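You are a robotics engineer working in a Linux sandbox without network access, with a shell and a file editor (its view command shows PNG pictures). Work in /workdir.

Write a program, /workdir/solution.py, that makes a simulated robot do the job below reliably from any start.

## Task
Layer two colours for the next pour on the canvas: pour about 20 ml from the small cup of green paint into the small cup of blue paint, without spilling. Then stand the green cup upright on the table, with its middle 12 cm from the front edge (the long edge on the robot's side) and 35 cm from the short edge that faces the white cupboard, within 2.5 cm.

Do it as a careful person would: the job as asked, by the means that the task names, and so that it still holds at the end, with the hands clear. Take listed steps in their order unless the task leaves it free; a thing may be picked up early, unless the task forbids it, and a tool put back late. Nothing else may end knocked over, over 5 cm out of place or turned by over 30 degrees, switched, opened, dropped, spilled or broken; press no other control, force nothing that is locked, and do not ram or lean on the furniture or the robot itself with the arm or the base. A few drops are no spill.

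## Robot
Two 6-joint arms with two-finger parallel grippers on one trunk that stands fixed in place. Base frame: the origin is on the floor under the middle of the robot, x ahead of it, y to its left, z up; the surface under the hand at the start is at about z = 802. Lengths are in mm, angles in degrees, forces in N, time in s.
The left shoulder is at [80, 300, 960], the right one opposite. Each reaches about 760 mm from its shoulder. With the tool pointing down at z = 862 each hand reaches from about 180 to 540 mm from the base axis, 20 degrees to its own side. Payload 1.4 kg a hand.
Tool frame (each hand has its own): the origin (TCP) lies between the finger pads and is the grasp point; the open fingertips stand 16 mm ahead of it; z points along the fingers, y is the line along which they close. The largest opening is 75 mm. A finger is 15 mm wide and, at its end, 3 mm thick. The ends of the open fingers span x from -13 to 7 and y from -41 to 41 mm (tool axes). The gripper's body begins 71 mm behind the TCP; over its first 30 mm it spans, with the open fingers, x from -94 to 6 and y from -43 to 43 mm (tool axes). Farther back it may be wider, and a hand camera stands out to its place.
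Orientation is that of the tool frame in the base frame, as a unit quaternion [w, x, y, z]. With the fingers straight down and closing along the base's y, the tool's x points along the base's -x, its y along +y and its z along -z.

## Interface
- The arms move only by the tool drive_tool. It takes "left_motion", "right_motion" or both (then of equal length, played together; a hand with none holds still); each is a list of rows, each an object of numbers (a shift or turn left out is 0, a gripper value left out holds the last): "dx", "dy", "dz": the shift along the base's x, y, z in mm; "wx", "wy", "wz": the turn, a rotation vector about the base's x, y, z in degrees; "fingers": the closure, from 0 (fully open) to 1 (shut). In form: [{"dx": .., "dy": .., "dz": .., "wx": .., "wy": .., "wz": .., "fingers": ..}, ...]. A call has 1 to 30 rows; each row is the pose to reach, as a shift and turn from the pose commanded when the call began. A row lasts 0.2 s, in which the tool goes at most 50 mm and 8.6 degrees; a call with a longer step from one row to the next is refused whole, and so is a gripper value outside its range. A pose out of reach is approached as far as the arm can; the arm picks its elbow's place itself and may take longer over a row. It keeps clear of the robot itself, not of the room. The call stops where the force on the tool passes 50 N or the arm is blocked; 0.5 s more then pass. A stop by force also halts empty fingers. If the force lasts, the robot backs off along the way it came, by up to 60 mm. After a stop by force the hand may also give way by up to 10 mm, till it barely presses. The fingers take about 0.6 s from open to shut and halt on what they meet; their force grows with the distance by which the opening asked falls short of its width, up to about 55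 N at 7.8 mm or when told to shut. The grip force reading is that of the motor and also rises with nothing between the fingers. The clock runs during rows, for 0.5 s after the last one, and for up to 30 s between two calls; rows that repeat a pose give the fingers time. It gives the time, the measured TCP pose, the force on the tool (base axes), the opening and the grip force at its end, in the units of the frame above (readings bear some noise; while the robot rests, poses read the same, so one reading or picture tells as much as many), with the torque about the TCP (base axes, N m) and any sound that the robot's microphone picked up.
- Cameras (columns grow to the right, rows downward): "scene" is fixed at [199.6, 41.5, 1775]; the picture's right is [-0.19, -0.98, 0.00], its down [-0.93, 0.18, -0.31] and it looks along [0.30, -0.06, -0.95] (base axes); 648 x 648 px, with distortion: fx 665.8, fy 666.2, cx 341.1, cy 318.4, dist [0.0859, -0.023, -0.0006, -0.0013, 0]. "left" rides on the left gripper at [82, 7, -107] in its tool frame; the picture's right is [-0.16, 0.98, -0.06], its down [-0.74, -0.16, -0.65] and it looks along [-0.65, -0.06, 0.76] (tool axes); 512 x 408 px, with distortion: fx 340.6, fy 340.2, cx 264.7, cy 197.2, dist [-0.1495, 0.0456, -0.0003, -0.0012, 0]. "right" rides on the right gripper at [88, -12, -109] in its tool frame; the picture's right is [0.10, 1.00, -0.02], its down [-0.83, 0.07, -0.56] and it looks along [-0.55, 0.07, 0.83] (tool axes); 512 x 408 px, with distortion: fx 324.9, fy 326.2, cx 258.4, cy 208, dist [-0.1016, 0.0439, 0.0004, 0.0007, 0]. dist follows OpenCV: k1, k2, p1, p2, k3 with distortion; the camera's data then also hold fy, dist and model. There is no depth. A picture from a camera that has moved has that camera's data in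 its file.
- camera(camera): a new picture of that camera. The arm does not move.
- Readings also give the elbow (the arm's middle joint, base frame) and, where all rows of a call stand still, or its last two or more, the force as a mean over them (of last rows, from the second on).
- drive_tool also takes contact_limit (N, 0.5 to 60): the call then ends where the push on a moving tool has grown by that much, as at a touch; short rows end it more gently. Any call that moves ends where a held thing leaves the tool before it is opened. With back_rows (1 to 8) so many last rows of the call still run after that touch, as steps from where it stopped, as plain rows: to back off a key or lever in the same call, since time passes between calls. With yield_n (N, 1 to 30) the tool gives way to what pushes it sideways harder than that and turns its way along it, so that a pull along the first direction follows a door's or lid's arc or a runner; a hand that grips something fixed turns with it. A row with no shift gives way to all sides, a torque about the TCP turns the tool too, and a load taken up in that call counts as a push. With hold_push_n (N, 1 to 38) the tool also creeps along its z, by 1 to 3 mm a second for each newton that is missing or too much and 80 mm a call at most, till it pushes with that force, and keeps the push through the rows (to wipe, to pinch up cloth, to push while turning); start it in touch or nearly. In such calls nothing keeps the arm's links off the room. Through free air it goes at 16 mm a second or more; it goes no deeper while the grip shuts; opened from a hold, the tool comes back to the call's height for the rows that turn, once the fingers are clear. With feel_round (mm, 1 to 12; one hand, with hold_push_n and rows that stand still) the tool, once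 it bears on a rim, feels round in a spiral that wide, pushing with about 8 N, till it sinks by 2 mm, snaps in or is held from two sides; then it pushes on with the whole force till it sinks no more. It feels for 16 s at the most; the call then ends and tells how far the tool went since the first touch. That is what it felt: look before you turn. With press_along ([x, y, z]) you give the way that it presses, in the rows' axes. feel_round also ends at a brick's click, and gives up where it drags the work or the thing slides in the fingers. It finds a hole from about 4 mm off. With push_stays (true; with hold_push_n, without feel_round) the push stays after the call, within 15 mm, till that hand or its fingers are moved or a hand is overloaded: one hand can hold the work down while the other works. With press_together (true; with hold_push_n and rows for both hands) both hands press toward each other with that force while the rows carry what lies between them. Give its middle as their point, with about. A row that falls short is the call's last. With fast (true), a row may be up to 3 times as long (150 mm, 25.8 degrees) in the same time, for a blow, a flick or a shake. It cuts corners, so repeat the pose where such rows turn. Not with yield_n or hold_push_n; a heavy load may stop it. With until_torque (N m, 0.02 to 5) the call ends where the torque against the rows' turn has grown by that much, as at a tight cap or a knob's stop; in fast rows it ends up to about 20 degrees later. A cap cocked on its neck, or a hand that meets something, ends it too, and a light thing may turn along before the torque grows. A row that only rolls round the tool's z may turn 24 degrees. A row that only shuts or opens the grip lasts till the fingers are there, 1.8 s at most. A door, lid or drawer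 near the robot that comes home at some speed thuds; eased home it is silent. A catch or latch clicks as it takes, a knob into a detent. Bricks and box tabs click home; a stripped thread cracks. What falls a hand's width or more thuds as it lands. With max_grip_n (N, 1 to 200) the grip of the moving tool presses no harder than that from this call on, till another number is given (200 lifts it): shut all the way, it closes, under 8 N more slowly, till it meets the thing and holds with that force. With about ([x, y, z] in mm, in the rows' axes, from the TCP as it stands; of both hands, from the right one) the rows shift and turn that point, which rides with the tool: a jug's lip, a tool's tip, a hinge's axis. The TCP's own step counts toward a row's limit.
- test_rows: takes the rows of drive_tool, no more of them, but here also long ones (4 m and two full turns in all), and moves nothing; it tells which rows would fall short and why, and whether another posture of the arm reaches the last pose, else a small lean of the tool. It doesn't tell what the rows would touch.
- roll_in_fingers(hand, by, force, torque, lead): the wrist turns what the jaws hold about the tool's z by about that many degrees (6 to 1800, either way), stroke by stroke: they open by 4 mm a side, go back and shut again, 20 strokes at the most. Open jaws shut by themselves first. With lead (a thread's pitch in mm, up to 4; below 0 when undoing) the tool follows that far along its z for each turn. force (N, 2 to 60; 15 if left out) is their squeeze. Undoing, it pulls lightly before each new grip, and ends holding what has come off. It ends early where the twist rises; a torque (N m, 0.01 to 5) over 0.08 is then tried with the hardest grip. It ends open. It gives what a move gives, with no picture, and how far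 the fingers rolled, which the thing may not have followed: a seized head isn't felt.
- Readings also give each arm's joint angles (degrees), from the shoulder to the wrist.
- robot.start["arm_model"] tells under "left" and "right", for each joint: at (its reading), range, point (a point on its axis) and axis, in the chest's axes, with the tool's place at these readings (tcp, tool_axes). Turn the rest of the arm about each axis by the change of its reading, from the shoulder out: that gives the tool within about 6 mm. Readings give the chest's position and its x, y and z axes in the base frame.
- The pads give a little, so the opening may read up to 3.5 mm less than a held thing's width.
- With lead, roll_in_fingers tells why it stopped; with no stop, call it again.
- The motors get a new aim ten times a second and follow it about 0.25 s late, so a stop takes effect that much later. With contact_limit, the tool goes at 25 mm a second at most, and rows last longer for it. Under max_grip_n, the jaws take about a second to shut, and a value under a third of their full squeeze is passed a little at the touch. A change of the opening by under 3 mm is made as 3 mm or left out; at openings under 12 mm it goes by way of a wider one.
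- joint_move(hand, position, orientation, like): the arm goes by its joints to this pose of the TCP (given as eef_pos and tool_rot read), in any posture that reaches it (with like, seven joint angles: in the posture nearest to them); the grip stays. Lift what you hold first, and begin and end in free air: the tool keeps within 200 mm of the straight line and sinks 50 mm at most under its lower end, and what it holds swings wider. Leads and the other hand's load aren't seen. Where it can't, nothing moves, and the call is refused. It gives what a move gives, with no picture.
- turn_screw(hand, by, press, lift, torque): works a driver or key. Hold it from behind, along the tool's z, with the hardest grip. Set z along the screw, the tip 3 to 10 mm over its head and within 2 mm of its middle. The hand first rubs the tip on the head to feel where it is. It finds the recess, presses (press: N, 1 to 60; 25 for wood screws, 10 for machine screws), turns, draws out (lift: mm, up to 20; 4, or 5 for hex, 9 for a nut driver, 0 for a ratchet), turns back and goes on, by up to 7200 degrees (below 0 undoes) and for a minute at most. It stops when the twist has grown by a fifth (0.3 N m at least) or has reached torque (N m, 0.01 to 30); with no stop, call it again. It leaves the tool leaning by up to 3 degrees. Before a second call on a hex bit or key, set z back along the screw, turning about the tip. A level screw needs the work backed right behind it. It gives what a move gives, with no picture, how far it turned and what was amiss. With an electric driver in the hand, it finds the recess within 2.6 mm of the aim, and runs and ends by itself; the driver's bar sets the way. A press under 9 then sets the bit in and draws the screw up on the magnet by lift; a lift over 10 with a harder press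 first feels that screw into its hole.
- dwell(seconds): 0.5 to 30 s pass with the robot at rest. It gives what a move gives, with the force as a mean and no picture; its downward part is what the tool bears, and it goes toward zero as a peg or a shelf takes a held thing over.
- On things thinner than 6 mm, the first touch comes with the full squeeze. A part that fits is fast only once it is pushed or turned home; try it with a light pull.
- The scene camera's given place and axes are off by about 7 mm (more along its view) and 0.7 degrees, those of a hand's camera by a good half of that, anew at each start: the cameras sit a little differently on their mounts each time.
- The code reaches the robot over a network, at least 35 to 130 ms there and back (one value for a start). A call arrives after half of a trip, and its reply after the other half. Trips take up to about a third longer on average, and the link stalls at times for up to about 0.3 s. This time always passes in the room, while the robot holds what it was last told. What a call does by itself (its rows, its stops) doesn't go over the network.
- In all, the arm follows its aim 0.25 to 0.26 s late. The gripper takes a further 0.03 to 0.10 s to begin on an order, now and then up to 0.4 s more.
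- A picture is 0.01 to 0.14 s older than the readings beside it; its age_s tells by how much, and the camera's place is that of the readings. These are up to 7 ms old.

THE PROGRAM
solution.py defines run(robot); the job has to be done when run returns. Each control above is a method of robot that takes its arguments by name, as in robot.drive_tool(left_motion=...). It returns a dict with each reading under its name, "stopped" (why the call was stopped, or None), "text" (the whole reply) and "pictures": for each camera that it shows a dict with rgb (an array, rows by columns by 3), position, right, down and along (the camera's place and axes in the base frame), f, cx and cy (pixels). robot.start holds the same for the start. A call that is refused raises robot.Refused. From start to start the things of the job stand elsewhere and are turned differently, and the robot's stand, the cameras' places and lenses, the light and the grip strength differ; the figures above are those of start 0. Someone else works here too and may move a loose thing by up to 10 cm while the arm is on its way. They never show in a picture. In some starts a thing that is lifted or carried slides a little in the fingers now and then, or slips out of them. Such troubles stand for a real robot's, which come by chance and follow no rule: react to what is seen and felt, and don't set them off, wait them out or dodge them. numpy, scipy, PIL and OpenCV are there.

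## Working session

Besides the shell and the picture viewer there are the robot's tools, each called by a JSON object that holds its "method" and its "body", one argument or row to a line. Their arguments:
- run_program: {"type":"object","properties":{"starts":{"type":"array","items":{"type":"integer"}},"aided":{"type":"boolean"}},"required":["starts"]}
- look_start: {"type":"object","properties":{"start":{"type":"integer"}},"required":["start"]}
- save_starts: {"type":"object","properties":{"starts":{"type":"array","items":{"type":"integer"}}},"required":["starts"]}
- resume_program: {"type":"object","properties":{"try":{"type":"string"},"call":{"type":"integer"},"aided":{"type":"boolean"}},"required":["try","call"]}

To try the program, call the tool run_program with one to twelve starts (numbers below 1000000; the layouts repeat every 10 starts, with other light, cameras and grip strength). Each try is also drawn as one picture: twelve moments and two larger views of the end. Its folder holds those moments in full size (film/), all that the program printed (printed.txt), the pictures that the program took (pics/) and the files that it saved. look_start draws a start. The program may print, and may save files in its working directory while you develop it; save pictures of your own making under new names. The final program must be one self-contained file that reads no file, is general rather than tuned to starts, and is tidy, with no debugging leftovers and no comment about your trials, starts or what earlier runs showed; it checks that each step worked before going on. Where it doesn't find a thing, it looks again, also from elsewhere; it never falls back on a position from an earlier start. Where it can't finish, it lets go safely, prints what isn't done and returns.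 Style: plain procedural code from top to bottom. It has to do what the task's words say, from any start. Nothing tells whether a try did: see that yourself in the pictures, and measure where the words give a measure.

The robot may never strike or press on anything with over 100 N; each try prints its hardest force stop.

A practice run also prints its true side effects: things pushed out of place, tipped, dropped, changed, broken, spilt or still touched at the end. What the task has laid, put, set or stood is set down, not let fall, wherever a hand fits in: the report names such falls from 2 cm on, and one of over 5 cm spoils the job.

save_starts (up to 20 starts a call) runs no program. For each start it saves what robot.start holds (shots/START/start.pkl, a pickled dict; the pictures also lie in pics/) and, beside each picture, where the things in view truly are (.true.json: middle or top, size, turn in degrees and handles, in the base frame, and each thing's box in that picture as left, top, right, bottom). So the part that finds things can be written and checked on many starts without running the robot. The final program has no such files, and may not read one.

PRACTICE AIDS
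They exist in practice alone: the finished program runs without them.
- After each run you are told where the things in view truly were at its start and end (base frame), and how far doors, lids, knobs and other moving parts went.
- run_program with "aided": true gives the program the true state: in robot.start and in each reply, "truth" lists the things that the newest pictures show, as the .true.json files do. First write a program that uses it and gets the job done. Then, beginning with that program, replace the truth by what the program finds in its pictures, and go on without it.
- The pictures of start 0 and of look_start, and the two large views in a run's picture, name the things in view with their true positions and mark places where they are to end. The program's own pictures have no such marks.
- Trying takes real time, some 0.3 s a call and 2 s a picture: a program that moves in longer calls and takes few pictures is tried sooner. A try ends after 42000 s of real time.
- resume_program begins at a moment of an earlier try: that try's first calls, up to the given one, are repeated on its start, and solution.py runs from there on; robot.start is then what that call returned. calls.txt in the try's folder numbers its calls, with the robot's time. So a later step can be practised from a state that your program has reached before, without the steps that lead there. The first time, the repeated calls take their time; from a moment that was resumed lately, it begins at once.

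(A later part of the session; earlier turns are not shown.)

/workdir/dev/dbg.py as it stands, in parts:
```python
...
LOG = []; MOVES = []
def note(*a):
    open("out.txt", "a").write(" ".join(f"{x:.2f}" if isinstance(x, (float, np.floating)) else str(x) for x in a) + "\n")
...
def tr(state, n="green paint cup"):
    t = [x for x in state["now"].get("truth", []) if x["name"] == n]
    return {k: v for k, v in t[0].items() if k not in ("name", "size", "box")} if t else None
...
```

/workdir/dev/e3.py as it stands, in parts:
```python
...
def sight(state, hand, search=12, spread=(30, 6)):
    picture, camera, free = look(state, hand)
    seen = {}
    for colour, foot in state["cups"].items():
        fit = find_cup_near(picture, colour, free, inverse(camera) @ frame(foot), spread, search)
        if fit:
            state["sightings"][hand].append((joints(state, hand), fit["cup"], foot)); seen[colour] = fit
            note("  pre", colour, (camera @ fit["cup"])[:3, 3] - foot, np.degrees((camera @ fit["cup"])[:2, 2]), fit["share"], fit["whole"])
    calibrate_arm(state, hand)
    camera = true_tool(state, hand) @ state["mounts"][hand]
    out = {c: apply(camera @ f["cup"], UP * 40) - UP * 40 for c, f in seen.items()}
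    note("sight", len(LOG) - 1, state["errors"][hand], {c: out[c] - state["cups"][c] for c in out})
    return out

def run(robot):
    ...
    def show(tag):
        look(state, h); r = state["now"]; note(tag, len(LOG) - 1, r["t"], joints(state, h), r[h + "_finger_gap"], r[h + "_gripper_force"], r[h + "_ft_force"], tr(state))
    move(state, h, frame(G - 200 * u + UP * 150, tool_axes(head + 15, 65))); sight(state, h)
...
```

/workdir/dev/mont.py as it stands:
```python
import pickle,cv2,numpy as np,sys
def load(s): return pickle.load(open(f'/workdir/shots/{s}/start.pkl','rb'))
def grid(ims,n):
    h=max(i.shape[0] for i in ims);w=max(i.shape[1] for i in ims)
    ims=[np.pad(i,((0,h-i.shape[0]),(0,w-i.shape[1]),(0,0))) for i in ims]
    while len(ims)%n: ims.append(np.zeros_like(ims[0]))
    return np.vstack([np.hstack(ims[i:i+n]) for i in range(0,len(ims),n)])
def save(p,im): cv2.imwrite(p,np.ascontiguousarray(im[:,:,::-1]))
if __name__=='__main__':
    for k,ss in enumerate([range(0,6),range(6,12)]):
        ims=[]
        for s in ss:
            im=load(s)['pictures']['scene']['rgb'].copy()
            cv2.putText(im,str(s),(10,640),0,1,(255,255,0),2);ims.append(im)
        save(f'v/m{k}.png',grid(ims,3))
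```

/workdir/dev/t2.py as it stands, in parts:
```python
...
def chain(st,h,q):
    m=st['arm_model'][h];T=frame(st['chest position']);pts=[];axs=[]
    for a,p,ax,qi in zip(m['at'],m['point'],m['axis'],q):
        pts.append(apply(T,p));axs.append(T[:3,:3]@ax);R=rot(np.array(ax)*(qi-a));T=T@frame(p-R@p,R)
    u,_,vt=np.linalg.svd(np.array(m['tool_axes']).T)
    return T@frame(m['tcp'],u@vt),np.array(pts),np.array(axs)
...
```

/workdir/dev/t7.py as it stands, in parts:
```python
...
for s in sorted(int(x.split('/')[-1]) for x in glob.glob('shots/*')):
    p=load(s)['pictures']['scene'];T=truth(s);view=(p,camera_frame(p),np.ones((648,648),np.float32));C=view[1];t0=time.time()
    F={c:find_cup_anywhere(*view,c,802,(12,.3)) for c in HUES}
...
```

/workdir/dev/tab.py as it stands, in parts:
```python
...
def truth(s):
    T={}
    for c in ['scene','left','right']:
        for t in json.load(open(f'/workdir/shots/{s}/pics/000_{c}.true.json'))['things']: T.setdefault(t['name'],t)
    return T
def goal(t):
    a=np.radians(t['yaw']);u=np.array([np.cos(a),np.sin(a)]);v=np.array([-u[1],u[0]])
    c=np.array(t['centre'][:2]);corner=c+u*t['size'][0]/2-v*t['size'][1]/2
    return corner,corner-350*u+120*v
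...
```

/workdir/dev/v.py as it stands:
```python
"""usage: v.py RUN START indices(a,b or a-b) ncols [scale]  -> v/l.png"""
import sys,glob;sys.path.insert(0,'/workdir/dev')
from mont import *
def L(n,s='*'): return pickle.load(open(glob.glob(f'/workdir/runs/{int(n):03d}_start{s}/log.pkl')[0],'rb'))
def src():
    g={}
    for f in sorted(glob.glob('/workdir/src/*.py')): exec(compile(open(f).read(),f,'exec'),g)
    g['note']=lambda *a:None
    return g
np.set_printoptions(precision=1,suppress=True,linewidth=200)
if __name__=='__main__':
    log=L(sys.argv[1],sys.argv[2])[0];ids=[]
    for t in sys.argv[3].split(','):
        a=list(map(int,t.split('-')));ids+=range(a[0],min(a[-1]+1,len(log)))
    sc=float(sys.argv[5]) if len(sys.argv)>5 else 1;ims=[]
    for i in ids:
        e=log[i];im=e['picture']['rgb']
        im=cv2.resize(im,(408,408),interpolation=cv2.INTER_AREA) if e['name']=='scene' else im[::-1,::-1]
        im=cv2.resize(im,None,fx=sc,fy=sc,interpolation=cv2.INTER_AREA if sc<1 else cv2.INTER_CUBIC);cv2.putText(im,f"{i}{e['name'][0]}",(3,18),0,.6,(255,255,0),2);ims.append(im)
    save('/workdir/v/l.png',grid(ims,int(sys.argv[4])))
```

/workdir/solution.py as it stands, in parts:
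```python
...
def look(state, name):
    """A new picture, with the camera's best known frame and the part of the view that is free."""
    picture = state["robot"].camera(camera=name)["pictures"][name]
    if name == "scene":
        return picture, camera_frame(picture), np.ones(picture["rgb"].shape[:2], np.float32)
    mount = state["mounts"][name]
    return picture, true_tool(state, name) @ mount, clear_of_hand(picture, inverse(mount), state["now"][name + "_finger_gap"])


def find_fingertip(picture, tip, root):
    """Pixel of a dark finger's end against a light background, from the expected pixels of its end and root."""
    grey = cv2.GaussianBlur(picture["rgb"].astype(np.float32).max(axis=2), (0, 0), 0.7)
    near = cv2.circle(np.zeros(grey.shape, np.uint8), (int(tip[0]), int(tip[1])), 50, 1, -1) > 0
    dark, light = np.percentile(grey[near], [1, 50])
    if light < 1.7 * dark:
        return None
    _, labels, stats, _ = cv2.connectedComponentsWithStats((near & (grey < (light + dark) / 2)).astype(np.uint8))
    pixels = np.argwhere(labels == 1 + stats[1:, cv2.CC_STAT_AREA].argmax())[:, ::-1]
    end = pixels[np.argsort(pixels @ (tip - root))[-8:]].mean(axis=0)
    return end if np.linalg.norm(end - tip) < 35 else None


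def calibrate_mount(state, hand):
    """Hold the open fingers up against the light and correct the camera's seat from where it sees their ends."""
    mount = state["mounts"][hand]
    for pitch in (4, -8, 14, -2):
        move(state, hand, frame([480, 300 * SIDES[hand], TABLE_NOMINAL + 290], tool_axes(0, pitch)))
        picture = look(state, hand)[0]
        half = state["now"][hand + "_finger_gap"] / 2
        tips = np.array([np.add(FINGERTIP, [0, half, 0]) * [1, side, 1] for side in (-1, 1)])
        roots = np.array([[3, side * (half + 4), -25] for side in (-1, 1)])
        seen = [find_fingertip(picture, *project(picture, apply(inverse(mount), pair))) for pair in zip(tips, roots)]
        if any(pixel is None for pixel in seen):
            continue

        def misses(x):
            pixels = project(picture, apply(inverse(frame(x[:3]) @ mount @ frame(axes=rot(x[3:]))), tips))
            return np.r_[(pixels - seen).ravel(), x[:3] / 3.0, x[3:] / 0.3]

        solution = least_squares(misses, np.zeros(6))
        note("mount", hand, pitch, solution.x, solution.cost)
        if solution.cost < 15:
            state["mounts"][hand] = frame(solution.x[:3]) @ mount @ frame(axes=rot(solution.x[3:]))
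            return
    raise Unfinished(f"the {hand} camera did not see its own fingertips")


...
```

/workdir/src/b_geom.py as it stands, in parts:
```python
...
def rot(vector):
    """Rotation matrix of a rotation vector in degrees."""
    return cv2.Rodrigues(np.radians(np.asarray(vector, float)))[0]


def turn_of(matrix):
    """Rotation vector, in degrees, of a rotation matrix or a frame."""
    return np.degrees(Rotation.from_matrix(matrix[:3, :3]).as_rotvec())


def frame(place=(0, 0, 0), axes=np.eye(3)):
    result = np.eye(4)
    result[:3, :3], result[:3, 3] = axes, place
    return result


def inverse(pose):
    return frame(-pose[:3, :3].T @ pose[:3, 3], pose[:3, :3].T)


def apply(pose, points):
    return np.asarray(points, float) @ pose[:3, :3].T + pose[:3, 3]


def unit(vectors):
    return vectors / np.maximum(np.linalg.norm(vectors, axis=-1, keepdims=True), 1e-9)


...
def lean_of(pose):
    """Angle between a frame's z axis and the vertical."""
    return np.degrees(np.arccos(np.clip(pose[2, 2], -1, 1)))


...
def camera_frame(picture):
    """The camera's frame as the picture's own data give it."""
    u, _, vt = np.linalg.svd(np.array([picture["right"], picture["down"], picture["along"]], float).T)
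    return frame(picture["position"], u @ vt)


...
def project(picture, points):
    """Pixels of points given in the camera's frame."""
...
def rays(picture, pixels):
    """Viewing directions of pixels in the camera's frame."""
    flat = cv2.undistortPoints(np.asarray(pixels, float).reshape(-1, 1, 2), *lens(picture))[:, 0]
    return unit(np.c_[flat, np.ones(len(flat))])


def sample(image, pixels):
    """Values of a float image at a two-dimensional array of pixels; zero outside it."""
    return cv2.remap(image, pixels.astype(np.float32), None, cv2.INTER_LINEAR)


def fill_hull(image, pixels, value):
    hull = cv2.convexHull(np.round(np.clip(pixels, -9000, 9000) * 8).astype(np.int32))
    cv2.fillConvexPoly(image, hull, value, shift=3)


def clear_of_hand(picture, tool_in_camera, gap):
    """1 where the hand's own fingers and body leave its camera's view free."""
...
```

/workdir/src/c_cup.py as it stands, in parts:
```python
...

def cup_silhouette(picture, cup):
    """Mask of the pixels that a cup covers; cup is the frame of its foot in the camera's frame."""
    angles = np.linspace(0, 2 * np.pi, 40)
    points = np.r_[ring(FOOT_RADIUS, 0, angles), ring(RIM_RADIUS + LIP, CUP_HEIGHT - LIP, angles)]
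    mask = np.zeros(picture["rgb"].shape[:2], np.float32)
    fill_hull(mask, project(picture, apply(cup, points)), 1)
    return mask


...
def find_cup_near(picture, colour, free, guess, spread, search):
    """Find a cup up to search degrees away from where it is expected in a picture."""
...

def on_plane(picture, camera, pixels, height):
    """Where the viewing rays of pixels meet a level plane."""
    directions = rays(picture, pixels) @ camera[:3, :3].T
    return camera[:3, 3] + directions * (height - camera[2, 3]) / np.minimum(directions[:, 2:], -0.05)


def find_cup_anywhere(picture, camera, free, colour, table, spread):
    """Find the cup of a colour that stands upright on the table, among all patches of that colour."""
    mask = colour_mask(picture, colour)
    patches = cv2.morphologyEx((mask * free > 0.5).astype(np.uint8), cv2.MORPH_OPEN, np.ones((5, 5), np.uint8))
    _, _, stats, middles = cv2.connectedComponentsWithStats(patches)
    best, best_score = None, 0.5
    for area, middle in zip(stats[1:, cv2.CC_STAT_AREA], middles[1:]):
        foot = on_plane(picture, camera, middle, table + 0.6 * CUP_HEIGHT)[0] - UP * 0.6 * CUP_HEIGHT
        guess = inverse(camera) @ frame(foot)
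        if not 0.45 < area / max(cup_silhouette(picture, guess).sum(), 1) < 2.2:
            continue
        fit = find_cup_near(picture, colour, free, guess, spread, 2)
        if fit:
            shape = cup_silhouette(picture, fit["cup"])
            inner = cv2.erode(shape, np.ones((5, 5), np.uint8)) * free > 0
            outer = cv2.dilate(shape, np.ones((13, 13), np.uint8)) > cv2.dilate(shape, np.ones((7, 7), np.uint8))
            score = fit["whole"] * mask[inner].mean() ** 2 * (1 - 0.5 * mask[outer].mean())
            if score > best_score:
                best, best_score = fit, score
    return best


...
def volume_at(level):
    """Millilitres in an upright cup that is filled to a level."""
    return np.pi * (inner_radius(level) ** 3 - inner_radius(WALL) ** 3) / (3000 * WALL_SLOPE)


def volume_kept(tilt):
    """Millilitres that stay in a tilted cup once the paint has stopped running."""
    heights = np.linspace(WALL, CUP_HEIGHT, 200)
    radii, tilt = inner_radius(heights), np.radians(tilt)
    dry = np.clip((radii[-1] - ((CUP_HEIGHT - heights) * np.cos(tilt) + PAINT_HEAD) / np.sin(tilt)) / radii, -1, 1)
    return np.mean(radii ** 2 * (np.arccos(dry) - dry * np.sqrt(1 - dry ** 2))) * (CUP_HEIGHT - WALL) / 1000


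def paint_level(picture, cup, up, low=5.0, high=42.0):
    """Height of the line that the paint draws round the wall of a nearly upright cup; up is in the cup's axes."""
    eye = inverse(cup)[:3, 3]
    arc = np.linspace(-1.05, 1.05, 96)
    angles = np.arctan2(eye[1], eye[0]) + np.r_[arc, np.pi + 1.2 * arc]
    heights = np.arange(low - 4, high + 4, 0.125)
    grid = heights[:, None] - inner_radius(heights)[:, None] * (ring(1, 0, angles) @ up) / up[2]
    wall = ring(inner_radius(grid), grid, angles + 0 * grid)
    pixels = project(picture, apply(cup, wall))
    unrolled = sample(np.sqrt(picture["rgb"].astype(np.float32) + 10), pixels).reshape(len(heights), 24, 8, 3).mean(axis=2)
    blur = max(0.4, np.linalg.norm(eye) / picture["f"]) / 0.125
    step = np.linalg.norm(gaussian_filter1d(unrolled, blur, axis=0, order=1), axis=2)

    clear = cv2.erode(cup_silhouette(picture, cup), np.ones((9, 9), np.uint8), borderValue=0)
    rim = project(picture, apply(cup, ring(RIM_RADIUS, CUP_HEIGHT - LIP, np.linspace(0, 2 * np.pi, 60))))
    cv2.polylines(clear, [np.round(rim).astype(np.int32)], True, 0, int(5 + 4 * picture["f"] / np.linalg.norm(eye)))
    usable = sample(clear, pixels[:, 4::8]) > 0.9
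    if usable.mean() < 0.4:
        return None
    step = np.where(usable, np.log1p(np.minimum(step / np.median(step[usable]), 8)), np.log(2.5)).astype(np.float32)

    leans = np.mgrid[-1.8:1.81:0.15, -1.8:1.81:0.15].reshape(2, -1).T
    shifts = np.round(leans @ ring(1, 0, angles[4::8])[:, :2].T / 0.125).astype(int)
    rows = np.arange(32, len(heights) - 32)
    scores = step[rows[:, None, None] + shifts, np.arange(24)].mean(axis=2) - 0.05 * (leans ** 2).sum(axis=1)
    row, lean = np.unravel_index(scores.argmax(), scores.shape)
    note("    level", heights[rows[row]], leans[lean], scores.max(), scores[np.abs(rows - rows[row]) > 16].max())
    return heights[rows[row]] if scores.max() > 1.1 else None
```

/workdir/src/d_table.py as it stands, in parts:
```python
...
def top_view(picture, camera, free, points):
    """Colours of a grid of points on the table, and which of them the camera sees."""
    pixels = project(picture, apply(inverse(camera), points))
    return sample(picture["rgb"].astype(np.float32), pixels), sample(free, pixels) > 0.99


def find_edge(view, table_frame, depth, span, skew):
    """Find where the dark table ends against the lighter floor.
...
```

```bash
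cd /workdir && cp -r src dev/src_old && cat > src/a_head.py <<'E'
"""Pour 20 ml of green paint onto the blue paint, then stand the green cup at its measured place.

Places are kept as the scene camera sees them; each arm is calibrated against them with its own camera.
The cup is held by its wall, one finger inside and above the paint, and pours from the opposite side.
Lengths are in mm, angles in degrees and volumes in ml.
"""
from itertools import product

import cv2
import numpy as np
from scipy.ndimage import gaussian_filter1d
from scipy.optimize import brentq, least_squares
from scipy.spatial.transform import Rotation

POUR_VOLUME = 20.0
FROM_FRONT_EDGE = 120.0
FROM_SHORT_EDGE = 350.0

CUP_HEIGHT = 52.0
FOOT_RADIUS = 27.5
RIM_RADIUS = 35.0
WALL_SLOPE = 0.144
WALL = 1.0
LIP = 1.2
PAINT_HEAD = 3.0  # thick paint stops running when it stands this far above the lip
HUES = {"green": (128, 180), "blue": (208, 250)}
TABLE_NOMINAL = 802.0
TABLE_THICKNESS = 30.0
MAP_POINTS = np.stack(np.meshgrid(np.arange(100, 900, 5.0), np.arange(-450, 450, 5.0), [0.0]), axis=-1)[:, :, 0]
UP = np.array([0.0, 0.0, 1.0])

SIDES = {"left": 1, "right": -1}
PLATFORM = list(product((-150, 185), (-450, 450), (790, 860)))
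JOINTS = [0, 1, 3, 4, 5, 6]
JOINT_RANGE = np.array([[-80, -40, 25, -79, 12, -108], [80, 105, 160, 79, 168, 108]], float)
JOINT_LAG = np.array([0.15, 0.85, 0.5, 0.45, 0.45, 0.35])  # friction keeps a moving joint this far behind its aim
ARM_ERROR_SPREAD = np.array([1.0, 2.0, 3.0, 5.0, 2.5, 2.5, 15.0, 12.0, 15.0])
FINGER_SECTIONS = [(17, -4, 5, 3), (0, -13, 5, 6), (-25, -25, 3, 12), (-71, -55, 0, 30)]  # z, from x, to x, thickness
FINGERTIP = (5.0, 1.5, 16.0)
HAND_MARGIN = 9
CAMERA_RADIUS = 18.0
OPENING = 75.0
STRADDLE = 42.0
GRIP_FORCE = 25.0
# Pitch of the hand, depth below the rim, and how far short of the cup's middle; flatter grips reach farther.
PINCHES = [(45, 17, 0), (41, 16, 0), (37, 15, 2), (35, 11, 10), (32, 10, 12), (29, 9, 13), (27, 8, 14), (25, 8, 15)]
POURING_DEPTH = 15
SWINGS = (0, 10, -10, 20, -20, 32, -32, 45, -45, 60, -60)


class Setback(Exception):
    """A step did not work and has to be taken up afresh."""
E
cat > src/e_arm.py <<'E'


# ---------------------------------------------------------------- the arms

def tool_axes(heading, pitch):
    """Axes of a tool that points along a heading, pitch degrees below the level, and closes level."""
    return rot([0, 0, heading]) @ rot([0, pitch + 90, 0])


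def bearing(state, hand, place):
    """Heading from an arm's base to a place."""
    x, y, _ = place - state["start"]["arm_model"][hand]["point"][0]
    return np.degrees(np.arctan2(y, x))


def joints(state, hand):
    return np.array(state["now"][hand + "_joint angles"], float)[JOINTS]


def forward(state, hand, angles):
    """The tool's frame that the motors report at these joint angles."""
    model = state["start"]["arm_model"][hand]
    pose = frame(state["start"]["chest position"])
    for joint, angle in zip(JOINTS, angles):
        turn = rot(np.multiply(model["axis"][joint], angle - model["at"][joint]))
        pose = pose @ frame(model["point"][joint] - turn @ model["point"][joint], turn)
    return pose @ frame(model["tcp"], np.transpose(model["tool_axes"]))


def true_tool(state, hand, angles=None, errors=None):
    """The tool's frame with the arm's estimated errors (joint offsets and a shift) taken into account."""
    angles = joints(state, hand) if angles is None else angles
    errors = state["errors"][hand] if errors is None else errors
    return frame(errors[6:]) @ forward(state, hand, angles + errors[:6])


def solve_joints(state, hand, target, guess=(0, 40, 80, 20, 90, 0), reluctance=0.0):
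    """Joint readings that bring the tool truly to a frame, and by how much it would fall short."""
    def misses(angles):
        miss = true_tool(state, hand, angles) - target
        return np.concatenate([miss[:3, 3], 200 * miss[:3, :3].ravel(), reluctance * JOINT_LAG * (angles - guess)])

    low, high = JOINT_RANGE
    solution = least_squares(misses, np.clip(guess, low + 1, high - 1), bounds=(low, high), xtol=1e-4, ftol=1e-3)
    return solution.x, np.linalg.norm(solution.fun)


def reaches(state, hand, *targets):
    return all(solve_joints(state, hand, target)[1] < 0.5 for target in targets)


def drive(state, hand, rows, **options):
    """Play rows; a stop or a shortfall is a setback."""
    reply = state["now"] = state["robot"].drive_tool(**{hand + "_motion": rows}, **options)
    trouble = reply["stopped"] or next((f"{key}: {reply[key]}" for key in reply if "out of reach" in key), None)
    if trouble:
        state["aims"][hand] = joints(state, hand)
        raise Setback(trouble)


def send_aims(state, hand, aims):
    """Command the tool through the poses of a series of joint angles, a row or more for each."""
    poses = [forward(state, hand, state["aims"][hand])]
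    for before, aim in zip([state["aims"][hand], *aims], aims):
        shift, turn = gap_between(poses[-1], forward(state, hand, aim))
        count = 1 + int(max(np.linalg.norm(shift) / 45, np.linalg.norm(turn) / 7.8))
        poses += [forward(state, hand, angles) for angles in np.linspace(before, aim, count + 1)[1:]]
    poses.append(poses[-1])
    for first in range(0, len(poses) - 1, 30):
        steps = [np.concatenate(gap_between(poses[first], pose)).tolist() for pose in poses[first + 1:first + 31]]
        drive(state, hand, [dict(zip(("dx", "dy", "dz", "wx", "wy", "wz"), step)) for step in steps])
    state["aims"][hand] = aims[-1]


def follow(state, hand, path):
    """Lead the joints along a path, aiming ahead of each by what its friction holds it back."""
    lead = state["aims"][hand] - path[0]
    low, high = np.minimum(lead, -JOINT_LAG), np.maximum(lead, JOINT_LAG)
    aims = []
    for before, angles in zip(path, path[1:]):
        lead = np.clip(lead + 3 * (angles - before), low, high)
        aims.append(angles + lead)
    send_aims(state, hand, aims)


def move(state, hand, target, pace=1.0, within=None):
    """Ease the tool along a line to a true frame; with within, nudge it on till it is that near."""
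    here = true_tool(state, hand)
    shift, turn = gap_between(here, target)
    count = int(np.hypot(np.linalg.norm(shift) / 27, np.linalg.norm(turn) / 4.8) / pace) + 2
    path = [joints(state, hand)]
    for share in np.sin(np.linspace(0, np.pi / 2, count + 1)[1:]) ** 2:
        path.append(solve_joints(state, hand, between(here, target, share), path[-1])[0])
    follow(state, hand, path)
    for _ in range(5 if within else 0):
        shift, turn = gap_between(true_tool(state, hand), true_tool(state, hand, path[-1]))
        note("      nudge", shift, turn, level=2)
        if np.linalg.norm(shift) < within and np.linalg.norm(turn) < 0.8:
            break
        angles = joints(state, hand)
        nearer = solve_joints(state, hand, true_tool(state, hand, path[-1]), angles, reluctance=4.0)[0]
        follow(state, hand, np.linspace(angles, nearer, 3))


def relax(state, hand):
    """Take the aim back to where the arm stands, so that it presses on nothing."""
    send_aims(state, hand, np.linspace(state["aims"][hand], joints(state, hand), 4)[1:])


def set_gap(state, hand, gap):
    drive(state, hand, [{"fingers": float(1 - gap / OPENING)}] * 3, max_grip_n=GRIP_FORCE)


def wait(state, seconds):
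    state["now"] = state["robot"].dwell(seconds=seconds)


def rise(state, hand):
    """Bring a low hand straight up, above the cups."""
    tool = true_tool(state, hand)
    lack = state["table"] + CUP_HEIGHT + 55 - min(tool[2, 3], (tool @ state["mounts"][hand])[2, 3])
    if lack > 5:
        move(state, hand, frame(UP * lack) @ tool, pace=0.4)


def park(state, hand):
    rest = frame([330, 330 * SIDES[hand], state["table"] + 200], tool_axes(0, 65))
    if np.linalg.norm(gap_between(true_tool(state, hand), rest)[0]) > 30:
        rise(state, hand)
        move(state, hand, rest)
E
cat > src/f_look.py <<'E'


# ---------------------------------------------------------------- looking and calibrating

def clear_of_robot(state, picture):
    """1 where the robot's platform and arms leave the scene camera's view free."""
    free = np.ones(picture["rgb"].shape[:2], np.float32)
    ball = unit(np.array(list(product((-1, 0, 1), repeat=3)), float))
    parts = [PLATFORM]
    for hand in SIDES:
        tool = true_tool(state, hand)
        shoulder = np.add(state["start"]["chest position"], state["start"]["arm_model"][hand]["point"][1])
        elbow, wrist = np.array(state["now"][hand + "_elbow"]), apply(tool, [-50, 0, -230])
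        half = state["now"][hand + "_finger_gap"] / 2 + 8
        fingers = [*product((-15, 8), (-half, half), [20]), *product((-100, 10), (-60, 60), (-70, -200))]
        parts += [np.r_[shoulder + 55 * ball, elbow + 55 * ball], np.r_[elbow + 65 * ball, wrist + 65 * ball],
                  apply(tool, fingers), apply(tool, np.r_[state["mounts"][hand][:3, 3] + 28 * ball, [0, 0, -140] + 20 * ball])]
    for part in parts:
        fill_hull(free, project(picture, apply(inverse(camera_frame(picture)), part)), 0)
    return free


def look(state, name):
    """A new picture, with the camera's best known frame and the part of the view that is free."""
    picture = state["robot"].camera(camera=name)["pictures"][name]
    if name == "scene":
        return picture, camera_frame(picture), clear_of_robot(state, picture)
    mount = state["mounts"][name]
    return picture, true_tool(state, name) @ mount, clear_of_hand(picture, inverse(mount), state["now"][name + "_finger_gap"])


def find_fingertip(picture, tip, root):
    """Pixel of a dark finger's end against a light background, from the expected pixels of its end and root."""
    grey = cv2.GaussianBlur(picture["rgb"].astype(np.float32).max(axis=2), (0, 0), 0.7)
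    near = cv2.circle(np.zeros(grey.shape, np.uint8), (int(tip[0]), int(tip[1])), 50, 1, -1) > 0
    dark, light = np.percentile(grey[near], [1, 50])
    if light <= 1.7 * dark:
        return None
    _, labels, stats, _ = cv2.connectedComponentsWithStats((near & (grey < (light + dark) / 2)).astype(np.uint8))
    pixels = np.argwhere(labels == 1 + stats[1:, cv2.CC_STAT_AREA].argmax())[:, ::-1]
    end = pixels[np.argsort(pixels @ (tip - root))[-8:]].mean(axis=0)
    return end if np.linalg.norm(end - tip) < 35 else None


def calibrate_mount(state, hand):
    """Hold the open fingers up against the light and correct the camera's seat from where it sees their ends."""
    mount = state["mounts"][hand]
    for pitch in (4, -8, 14, -2):
        move(state, hand, frame([480, 300 * SIDES[hand], state["table"] + 290], tool_axes(0, pitch)))
        picture = look(state, hand)[0]
        half = state["now"][hand + "_finger_gap"] / 2
        tips = np.array([np.add(FINGERTIP, [0, half, 0]) * [1, side, 1] for side in (-1, 1)])
        roots = np.array([[3, side * (half + 4), -25] for side in (-1, 1)])
        seen = [find_fingertip(picture, *project(picture, apply(inverse(mount), pair))) for pair in zip(tips, roots)]
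        if any(pixel is None for pixel in seen):
            continue

        def misses(x):
            pixels = project(picture, apply(inverse(frame(x[:3]) @ mount @ frame(axes=rot(x[3:]))), tips))
            return np.r_[(pixels - seen).ravel(), x[:3] / 3.0, x[3:] / 0.3]

        solution = least_squares(misses, np.zeros(6))
        note("mount", hand, pitch, solution.x, solution.cost)
        if solution.cost < 15:
            state["mounts"][hand] = frame(solution.x[:3]) @ mount @ frame(axes=rot(solution.x[3:]))
            return
    print(f"The {hand} camera did not make out its fingertips; its seat is taken as given.")


def edge_points(state, hand, errors=None):
    """Where an arm's camera has seen the table's edges, in the frame of the front edge."""
    points = {"front": [], "short": []}
    for angles, name, directions in state["edges"][hand]:
        camera = inverse(state["front"]) @ true_tool(state, hand, angles, errors) @ state["mounts"][hand]
        points[name] += list(meet_plane(camera, directions, 0))
    return [np.reshape(points[name], (-1, 3)) for name in ("front", "short")]


def calibrate_arm(state, hand):
    """Estimate the arm's errors from all its camera's sightings of the cups and of the table's edges."""
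    def misses(errors):
        parts = [errors / ARM_ERROR_SPREAD]
        for age, (angles, fit, foot) in enumerate(reversed(state["sightings"][hand])):
            camera = true_tool(state, hand, angles, errors) @ state["mounts"][hand]
            cup = camera @ fit["cup"]
            miss, sightline = foot_of(cup) - foot, cup[:3, 3] - camera[:3, 3]
            distance, weight = np.linalg.norm(sightline), fit["whole"] ** 2 * (0.6 + 0.6 / (1 + age))
            parts.append(weight * np.r_[np.cross(miss, sightline / distance) / (1 + distance / 200),
                                        miss @ sightline / distance / (1 + (distance / 170) ** 2),
                                        np.degrees(cup[:2, 2]) / (1 + distance / 250)])
        front, short = edge_points(state, hand, errors)
        return np.concatenate([*parts, front[:, 0] / 4, (short[:, 1] - short[:, 1].sum() / max(len(short), 1)) / 2.5])

    state["errors"][hand] = least_squares(misses, state["errors"][hand], loss="soft_l1", f_scale=2.0,
                                          x_scale=ARM_ERROR_SPREAD, ftol=1e-5).x


def standing(state):
    """Colours of the cups that are on the table."""
    return ["blue"] if state["grip"] else ["blue", "green"]


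def overview(state):
    """Update the standing cups' places from the scene camera. Gives its view and the colours that it saw."""
    picture, camera, _ = view = look(state, "scene")
    seen = []
    for colour in standing(state):
        fit = find_cup_anywhere(*view, colour, state["table"], (12, 0.3))
        if fit:
            seen.append(colour)
            state["cups"][colour] = meet_plane(camera, apply(fit["cup"], [UP * 35]), state["table"] + 35)[0] - UP * 35
    note("  overview", len(LOG) - 1, {c: state["cups"][c] for c in seen}, level=1)
    return view, seen


def sight(state, hand):
    """Look at the standing cups from above and from a hand. Gives their feet as the hand sees them."""
    confirmed = overview(state)[1]
    picture, camera, free = look(state, hand)
    if state["grip"] and state["grip"]["hand"] == hand:
        held = cup_silhouette(picture, inverse(state["mounts"][hand]) @ state["grip"]["cup"])
        free = free * (1 - cv2.dilate(held, np.ones((7, 7), np.uint8)))
    slack = 25 if len(state["sightings"][hand]) >= 3 else 90
    fits = {}
    for colour in standing(state):
        known = state["cups"].get(colour)
        fit = known is not None and find_cup_near(picture, colour, free, inverse(camera) @ frame(known), (30, 6), 12)
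        miss = np.linalg.norm(foot_of(camera @ fit["cup"]) - known) if fit else np.inf
        note("  sight", hand, len(LOG) - 1, colour, *([foot_of(camera @ fit["cup"]) - known, np.degrees((camera @ fit["cup"])[:2, 2]), fit["share"], fit["whole"]] if fit else ["-"]), level=1)
        if miss < (slack if colour in confirmed else 15):
            state["sightings"][hand].append((joints(state, hand), fit, known))
            fits[colour] = fit
        elif colour not in confirmed:
            fit = find_cup_anywhere(picture, camera, free, colour, state["table"], (30, 6))
            if fit and abs(foot_of(camera @ fit["cup"])[2] - state["table"]) < slack:
                state["cups"][colour] = np.r_[foot_of(camera @ fit["cup"])[:2], state["table"]]
                fits[colour] = fit
                note("  MOVED by hand view", colour, state["cups"][colour])
    if "green" in fits and fits["green"]["whole"] > 0.8:
        state["levels"] += paint_level(picture, fits["green"]["cup"], UP)
    calibrate_arm(state, hand)
    camera = true_tool(state, hand) @ state["mounts"][hand]
    note("  errors", hand, state["errors"][hand], level=1)
    return {colour: foot_of(camera @ fit["cup"]) for colour, fit in fits.items()}


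def view_cup(state, hand, colour, back, height, swing=0):
    """Point a hand's camera at a cup from above and behind it, and take a sighting."""
    foot = state["cups"][colour]
    facing = frame(foot, rot([0, 0, bearing(state, hand, foot) + swing]))
    for farther, pitch in product((0, 50, 100, 170), (65, 57, 50)):
        pose = facing @ frame([-back - farther, 0, height], tool_axes(0, pitch))
        if reaches(state, hand, pose):
            rise(state, hand)
            move(state, hand, pose)
            break
    return sight(state, hand)


def find_cups(state):
    """Park the arms, find both cups and map what else is on the table; the hands search what the scene camera misses."""
    for hand in SIDES:
        park(state, hand)
    view, seen = overview(state)
    state["heights"] = height_map(view, state["table"], [state["cups"][colour] for colour in seen])
    for hand, swing in product(SIDES, (25, 55, 0)):
        if set(seen) == set(HUES):
            break
        heading = -SIDES[hand] * swing
        base = frame([60, 300 * SIDES[hand], state["table"]], rot([0, 0, heading]))
        move(state, hand, base @ frame([330, 0, 220], tool_axes(0, 68)))
        seen += list(sight(state, hand)) + overview(state)[1]
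        park(state, hand)
    for colour in set(HUES) - set(seen):
        raise Setback(f"the {colour} cup was not seen standing on the table")


def sight_edges(state, hand):
    """Note where a hand's camera sees the table's front edge and its short edge on the cupboard's side."""
    view = look(state, hand)
    right_end = state["front"] @ frame([0, 530, 0], rot([0, 0, 90]))
    for name, ends in (("front", find_edge(view, state["front"], 30, (0, 650), 4)),
                       ("short", find_edge(view, right_end, 170, (10, 400), 4))):
        note("  edge", len(LOG) - 1, name, None if ends is None else apply(inverse(state["front"]), ends)[:, :2].ravel(), level=1)
        if ends is not None:
            state["edges"][hand].append((joints(state, hand), name, apply(inverse(view[1]), ends)))
E
cat > src/g_task.py <<'E'


# ---------------------------------------------------------------- planning

def headroom(state, places, radius):
    """Least height of points above whatever stands on the table within a radius, the green cup aside."""
    rooms = []
    for place in places:
        near = np.linalg.norm(MAP_POINTS[..., :2] - place[:2], axis=-1) < radius
        over_blue = np.linalg.norm((state["cups"]["blue"] - place)[:2]) < radius + RIM_RADIUS
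        rooms.append(place[2] - state["table"] - state["heights"][near].max(initial=CUP_HEIGHT * over_blue))
    return min(rooms)


def camera_room(state, hand, tool):
    """Free height under the hand's camera, which is its lowest part."""
    return headroom(state, [(tool @ state["mounts"][hand])[:3, 3]], CAMERA_RADIUS + 20) - CAMERA_RADIUS


def pinch(side, pitch, depth, short):
    """The tool's frame on a cup's left (1) or right (-1) wall, in the frame of the cup's foot."""
    wall = frame([0, side * (RIM_RADIUS - WALL / 2), CUP_HEIGHT], rot([-side * np.degrees(WALL_SLOPE), 0, 0]))
    ahead = depth / np.tan(np.radians(pitch)) / 2 - 2 - short
    return wall @ frame([ahead, 0, -depth], tool_axes(0, pitch)) @ frame([-FINGERTIP[0], 0, -FINGERTIP[2]])


def holding(grip, cup):
    """The tool's frame that brings the held cup to a frame."""
    return cup @ inverse(grip["cup"])


def beside(blue, side):
    """The green cup's frame, upright next to the blue one."""
    return blue @ frame([0, side * (2 * RIM_RADIUS + 28), 0])


def tipped(blue, side, tilt, short=4.0):
    """The green cup's frame with its lip short of the blue cup's middle, as low as its wall clears the rim."""
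    height = min(CUP_HEIGHT, RIM_RADIUS / np.tan(np.radians(tilt) + WALL_SLOPE)) + 13
    lip = frame([0, side * short, CUP_HEIGHT + height], rot([side * tilt, 0, 0]))
    return blue @ lip @ frame([0, side * RIM_RADIUS, -CUP_HEIGHT])


def facings(state, hand, place):
    """Upright frames at a place that head away from an arm, the straightest first."""
    return [frame(place, rot([0, 0, bearing(state, hand, place) + swing])) for swing in SWINGS]


def plan_pour(state, grip):
    """The blue cup's frame, headed so that the arm can go through the whole pour with this grip."""
    for blue in facings(state, grip["hand"], state["cups"]["blue"]):
        cups = [beside(blue, grip["side"]), tipped(blue, grip["side"], 35, 50), tipped(blue, grip["side"], 72)]
        if reaches(state, grip["hand"], *[holding(grip, frame(blue[:3, 0] * spare + UP * 20) @ cup)
                                          for cup in cups for spare in (15, -15)]):
            return blue
    return None


def plan_stand(state, grip, place):
    """The held cup's frame at a place on the table, headed so that the arm gets there with room for its camera."""
    cups = [cup for cup in facings(state, grip["hand"], place)
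            if reaches(state, grip["hand"], *[frame(UP * lift) @ holding(grip, cup) for lift in (-15, 40)])]
    return max(cups, key=lambda cup: round(min(camera_room(state, grip["hand"], holding(grip, cup)), 15)), default=None)


def plan_grip(state, to_pour):
    """The best pinch on the green cup: deep, straight, with room for the camera and, if need be, fit to pour with."""
    options = []
    for hand, side, (rank, shape) in product(SIDES, (-1, 1), enumerate(PINCHES)):
        for swing, cup in zip(SWINGS, facings(state, hand, state["cups"]["green"])):
            tool = cup @ pinch(side, *shape)
            room = camera_room(state, hand, tool)
            cost = rank + abs(swing) / 15 + 3 * (shape[1] < POURING_DEPTH) + max(15 - room, 0) / 3 + 2 * max(-room, 0)
            options.append((cost, {"hand": hand, "side": side, "depth": shape[1], "tool": tool,
                                   "place": state["cups"]["green"], "cup": inverse(pinch(side, *shape[:2], 0))}))
    unfit = []
    for cost, grip in sorted(options, key=lambda option: option[0]):
        kind = grip["hand"], grip["side"], grip["depth"]
        if kind not in unfit and reaches(state, grip["hand"], grip["tool"]):
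            if not to_pour or grip["depth"] < POURING_DEPTH or plan_pour(state, grip) is not None:
                note("plan", kind, "cost", cost, "room", camera_room(state, grip["hand"], grip["tool"]), solve_joints(state, grip["hand"], grip["tool"])[0])
                return grip
            unfit.append(kind)
    raise Setback("neither hand reaches the green cup")


def plan_nearer_place(state):
    """A free place for the held cup where its arm can take it again from a steeper angle."""
    grip = state["grip"]
    base = state["start"]["arm_model"][grip["hand"]]["point"][0]
    distance = np.linalg.norm((grip["place"] - base)[:2])
    facing = facings(state, grip["hand"], grip["place"])[0]

    def cost(place):
        tool = holding(grip, facings(state, grip["hand"], place)[0])
        return (np.linalg.norm(place - grip["place"]) / 10 - 3 * headroom(state, [place], RIM_RADIUS + 12)
                - headroom(state, [place], RIM_RADIUS + 45) / 4 - 2 * min(camera_room(state, grip["hand"], tool), 10))

    return min((apply(facing, [reach - distance, aside, 0]) for reach in range(640, 480, -20)
                for aside in range(-160, 161, 20)), key=cost)


# ---------------------------------------------------------------- handling the green cup

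def pinched(state, hand):
    return 2.0 < state["now"][hand + "_finger_gap"] < 16.0


def check_hold(state):
    """See that the cup is still in the fingers, how it sits in them and how high its paint stands."""
    grip = state["grip"]
    picture, camera, free = look(state, grip["hand"])
    mount = state["mounts"][grip["hand"]]
    fit = find_cup_near(picture, "green", np.ones_like(free), inverse(mount) @ grip["cup"], (8, 5), 10)
    note("  hold", len(LOG) - 1, state["now"][grip["hand"] + "_finger_gap"], *([*gap_between(np.eye(4), inverse(grip["cup"]) @ mount @ fit["cup"]), fit["share"], "at", (camera @ fit["cup"])[:3, 3], lean_of(camera @ fit["cup"])] if fit else ["-"]), tr(state), level=1)
    if not fit or not pinched(state, grip["hand"]):
        raise Setback("the green cup is not in the fingers as it should be")
    grip["cup"] = mount @ fit["cup"]
    if apply(inverse(grip["cup"]), FINGERTIP)[2] > CUP_HEIGHT - 0.45 * grip["depth"]:
        raise Setback("the green cup hangs too low in the fingers")
    if fit["share"] > 0.75 and lean_of(camera @ fit["cup"]) < 12:
        state["levels"] += paint_level(picture, fit["cup"], (camera @ fit["cup"])[2, :3])


def take_green(state, to_pour):
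    """Pinch the green cup's wall and lift it a little."""
    find_cups(state)
    grip = plan_grip(state, to_pour)
    hand = grip["hand"]
    set_gap(state, hand, OPENING)
    move(state, hand, frame(UP * 100) @ grip["tool"] @ frame([0, 0, -30]))
    move(state, hand, frame(UP * 45) @ grip["tool"] @ frame([12, 0, -12]), pace=0.5, within=6)
    seen = sight(state, hand).get("green")
    if seen is None or np.linalg.norm(seen - grip["place"]) > 15:
        raise Setback("the green cup is not where it was")
    if camera_room(state, hand, grip["tool"]) < -18:
        raise Setback("there is no room for the hand behind the green cup")
    tool = frame(seen - grip["place"]) @ grip["tool"]
    set_gap(state, hand, STRADDLE)
    move(state, hand, frame(UP * (grip["depth"] + 12)) @ tool, pace=0.3, within=4)
    move(state, hand, tool, pace=0.15, within=2.5)
    note("  down", *gap_between(tool, true_tool(state, hand)), tr(state), level=1)
    state["grip"] = grip
    set_gap(state, hand, 0)
    if not pinched(state, hand):
        raise Setback("the fingers missed the cup's wall")
    move(state, hand, frame(UP * 16) @ true_tool(state, hand), pace=0.15, within=5)
    check_hold(state)


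def carry(state, cup):
    """Carry the held cup to just above a frame on the table, no higher than the things on the way demand."""
    grip = state["grip"]
    hand = grip["hand"]
    here = true_tool(state, hand) @ grip["cup"]
    start = frame([*here[:2, 3], state["table"]], rot([0, 0, np.degrees(np.arctan2(here[1, 0], here[0, 0]))]))
    way = [between(start, cup, share) for share in np.linspace(0, 1, 15)]
    room = min(headroom(state, [step[:3, 3] for step in way], RIM_RADIUS + 15),
               *[camera_room(state, hand, holding(grip, step)) for step in way])
    lift = frame(UP * (22 - room))
    note("carry", 22 - room, "to", cup[:3, 3])
    move(state, hand, lift @ holding(grip, start), pace=0.3, within=6)
    move(state, hand, lift @ holding(grip, cup), pace=0.4, within=6)
    check_hold(state)
    return lift @ cup


def release(state, cup):
    """Lower the held cup to a frame till the table bears it, let go and lift the hand off it."""
    grip = state["grip"]
    hand, tool = grip["hand"], holding(grip, cup)
    if pinched(state, hand):
        move(state, hand, frame(UP * 12) @ tool, pace=0.25, within=2.5)
        for depth in (4, 9, 14):
            move(state, hand, frame(-UP * depth) @ tool, pace=0.1)
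            note("  lower", depth, gap_between(tool, true_tool(state, hand))[0], state["now"][hand + "_ft_force"], level=1)
            if true_tool(state, hand)[2, 3] > tool[2, 3] - depth + 3:
                break
        relax(state, hand)
        note("  rest", look(state, hand) and len(LOG) - 1, gap_between(tool, true_tool(state, hand))[0], tr(state), level=1)
    set_gap(state, hand, STRADDLE)
    state["grip"], state["cups"]["green"] = None, cup[:3, 3]
    rise(state, hand)


def put_down(state, place):
    cup = plan_stand(state, state["grip"], place)
    if cup is None:
        raise Setback("the arm does not reach the place for the green cup")
    carry(state, cup)
    release(state, cup)


# ---------------------------------------------------------------- the steps of the job

def get_ready(state):
    """Find the table's height and the cups, and calibrate both arms on them."""
    picture, camera, _ = view = look(state, "scene")
    fits = [find_cup_anywhere(*view, colour, TABLE_NOMINAL, (12, 0.3)) for colour in HUES]
    heights = [apply(camera, 1.01 * fit["cup"][:3, 3])[2] for fit in fits if fit]  # blur makes an outline look larger
    state["table"] = np.mean([TABLE_NOMINAL, *heights, *heights])
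    for hand in SIDES:
        calibrate_mount(state, hand)
    find_cups(state)
    for hand, side in SIDES.items():
        view_cup(state, hand, "green", 200, 170, -12 * side)
        view_cup(state, hand, "green", 80, 120, 12 * side)
        view_cup(state, hand, "blue", 80, 120)
        park(state, hand)
        if len(state["sightings"][hand]) < 2:
            raise Setback(f"the {hand} camera did not see the cups")


def measure_goal(state):
    """Find the table's front edge and its short edge, and from them the green cup's place."""
    find_cups(state)
    ends = find_edge(look(state, "scene"), frame([310, 0, state["table"]], rot([0, 0, 180])), 150, (-400, 400), 14)
    if ends is None:
        raise Setback("the table's front edge was not seen")
    along = unit(ends[1] - ends[0])
    state["front"] = frame(ends[0] - along * ends[0, 1] / along[1], np.c_[np.cross(along, UP), along, UP])
    set_gap(state, "right", 10)
    for place, heading, pitch in (([330, -230, 260], 5, 68), ([380, -350, 220], -10, 85), ([400, -480, 220], -20, 82)):
        move(state, "right", frame(place + UP * state["table"], tool_axes(heading, pitch)))
        sight(state, "right")
        sight_edges(state, "right")
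    calibrate_arm(state, "right")
    short = edge_points(state, "right")[1][:, 1]
    note("short", short, "front", edge_points(state, "right")[0][:, 0], state["errors"]["right"])
    if len(short) < 4 or np.sort(np.abs(short - np.median(short)))[3] > 12:
        state["edges"]["right"] = []
        raise Setback("the table's short edge was not seen")
    state["goal"] = apply(state["front"], [-FROM_FRONT_EDGE, np.median(short) - FROM_SHORT_EDGE, 0])
    note("goal", state["goal"])


def volume_left(state):
    """The green paint's volume, from several looks at its level."""
    grip = state["grip"]
    for _ in range(5):
        if len(state["levels"]) >= 3 and np.sort(np.abs(state["levels"] - np.median(state["levels"])))[2] < 1.0:
            break
        move(state, grip["hand"], frame(UP * 8) @ true_tool(state, grip["hand"]), pace=0.2)
        check_hold(state)
    if not state["levels"]:
        raise Setback("the green paint's level could not be seen")
    note("levels", np.array(state["levels"]), volume_at(np.median(state["levels"])))
    return volume_at(np.median(state["levels"]))


def tilt_keeping(volume):
    return brentq(lambda tilt: volume_kept(tilt) - np.clip(volume, volume_kept(85), volume_kept(20)), 19, 86)


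def tip_out(state, blue, upright, volume, keep):
    """Tip the held cup over the blue one till it keeps a volume, and bring it back upright."""
    grip = state["grip"]
    hand, side = grip["hand"], grip["side"]
    ready, tilt = tilt_keeping(volume) - 12, tilt_keeping(keep)
    move(state, hand, holding(grip, tipped(blue, side, ready, 50)), pace=0.3)
    try:
        move(state, hand, holding(grip, tipped(blue, side, ready, 20)), pace=0.3, within=5)
        seen = sight(state, hand).get("blue")
        if seen is None or np.linalg.norm(seen - blue[:3, 3]) > 15:
            raise Setback("the blue cup is not where it was")
        blue = frame(seen, blue[:3, :3])
        move(state, hand, holding(grip, tipped(blue, side, ready)), pace=0.3, within=4)
        check_hold(state)
        state["levels"] = []
        move(state, hand, holding(grip, tipped(blue, side, tilt)), pace=0.2, within=5)
        wait(state, 5)
        note("tipped", look(state, hand) and len(LOG) - 1, "asked", tilt, "got", lean_of(true_tool(state, hand) @ grip["cup"]), "keep", keep, tr(state))
    finally:
        move(state, hand, holding(grip, tipped(blue, side, ready)), pace=0.6)
        wait(state, 2)
        move(state, hand, holding(grip, tipped(blue, side, ready, 50)), pace=0.3)
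        move(state, hand, holding(grip, upright), pace=0.3, within=6)
    wait(state, 2)
    check_hold(state)


def pour(state):
    """Pour the green paint onto the blue, gauging it by the level that is left."""
    take_green(state, to_pour=True)
    if state["grip"]["depth"] < POURING_DEPTH:
        put_down(state, plan_nearer_place(state))
        take_green(state, to_pour=True)
    blue = plan_pour(state, state["grip"])
    if blue is None:
        raise Setback("the arm does not reach the blue cup")
    upright = carry(state, beside(blue, state["grip"]["side"]))
    volume = volume_left(state)
    wanted = state.setdefault("full", volume) - POUR_VOLUME
    keep = wanted + 0.5
    for _ in range(4):
        if volume < wanted + 2:
            break
        tip_out(state, blue, upright, volume, keep)
        volume = volume_left(state)
        keep -= min(volume - wanted, 6)
        note("POURED", state["full"] - volume)
    if volume >= wanted + 3:
        raise Setback("too little paint has run out")
    print(f"Poured about {state['full'] - volume:.0f} ml.")


def stand_at_goal(state):
    """Stand the green cup at its place, and see from above that it is there."""
    if not state["grip"]:
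        take_green(state, to_pour=False)
    hand = state["grip"]["hand"]
    put_down(state, state["goal"])
    view_cup(state, hand, "green", 70, 120)
    find_cups(state)
    miss = np.linalg.norm(state["cups"]["green"] - state["goal"])
    note("PLACED", state["cups"]["green"] - state["goal"])
    if miss > 10:
        raise Setback(f"the green cup stands {miss:.0f} mm from its place")
    print(f"The green cup stands {miss:.0f} mm from its place.")


def let_go_safely(state):
    """After a setback, stand a held cup back where it was taken, and bring the hands up."""
    grip = state["grip"]
    if grip:
        try:
            if pinched(state, grip["hand"]):
                put_down(state, grip["place"])
        except Setback:
            pass
    if state["grip"]:
        here = true_tool(state, grip["hand"]) @ grip["cup"]
        release(state, frame([*here[:2, 3], state["table"]], here[:3, :3]))


def run(robot):
    start = robot.start
    state = {"robot": robot, "start": start, "now": start, "table": TABLE_NOMINAL, "cups": {}, "levels": [], "grip": None,
             "errors": {}, "sightings": {}, "edges": {}, "aims": {}, "mounts": {}}
    for hand in SIDES:
        w, x, y, z = start[hand + "_tool_rot"]
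        tool = frame(start[hand + "_eef_pos"], Rotation.from_quat([x, y, z, w]).as_matrix())
        state["mounts"][hand] = inverse(tool) @ camera_frame(start["pictures"][hand])
        state["errors"][hand], state["aims"][hand] = np.zeros(9), joints(state, hand)
        state["sightings"][hand], state["edges"][hand] = [], []

    for step in (get_ready, measure_goal, pour, stand_at_goal):
        for _ in range(4):
            try:
                note("STEP", step.__name__, state["now"]["t"], state=state)
                step(state)
                break
            except (Setback, robot.Refused) as trouble:
                note("SETBACK", trouble)
                print(f"Setback: {trouble}.")
                let_go_safely(state)
        else:
            print("Not done.")
            return
E
python3 - <<'E'
import re
p='/workdir/src/b_geom.py';s=open(p).read()
s=s.replace('''def unit(vectors):''','''def gap_between(start, end):
    """The shift and the turn that lead from one frame to another."""
    return end[:3, 3] - start[:3, 3], turn_of(end[:3, :3] @ start[:3, :3].T)


def between(start, end, share):
    shift, turn = gap_between(start, end)
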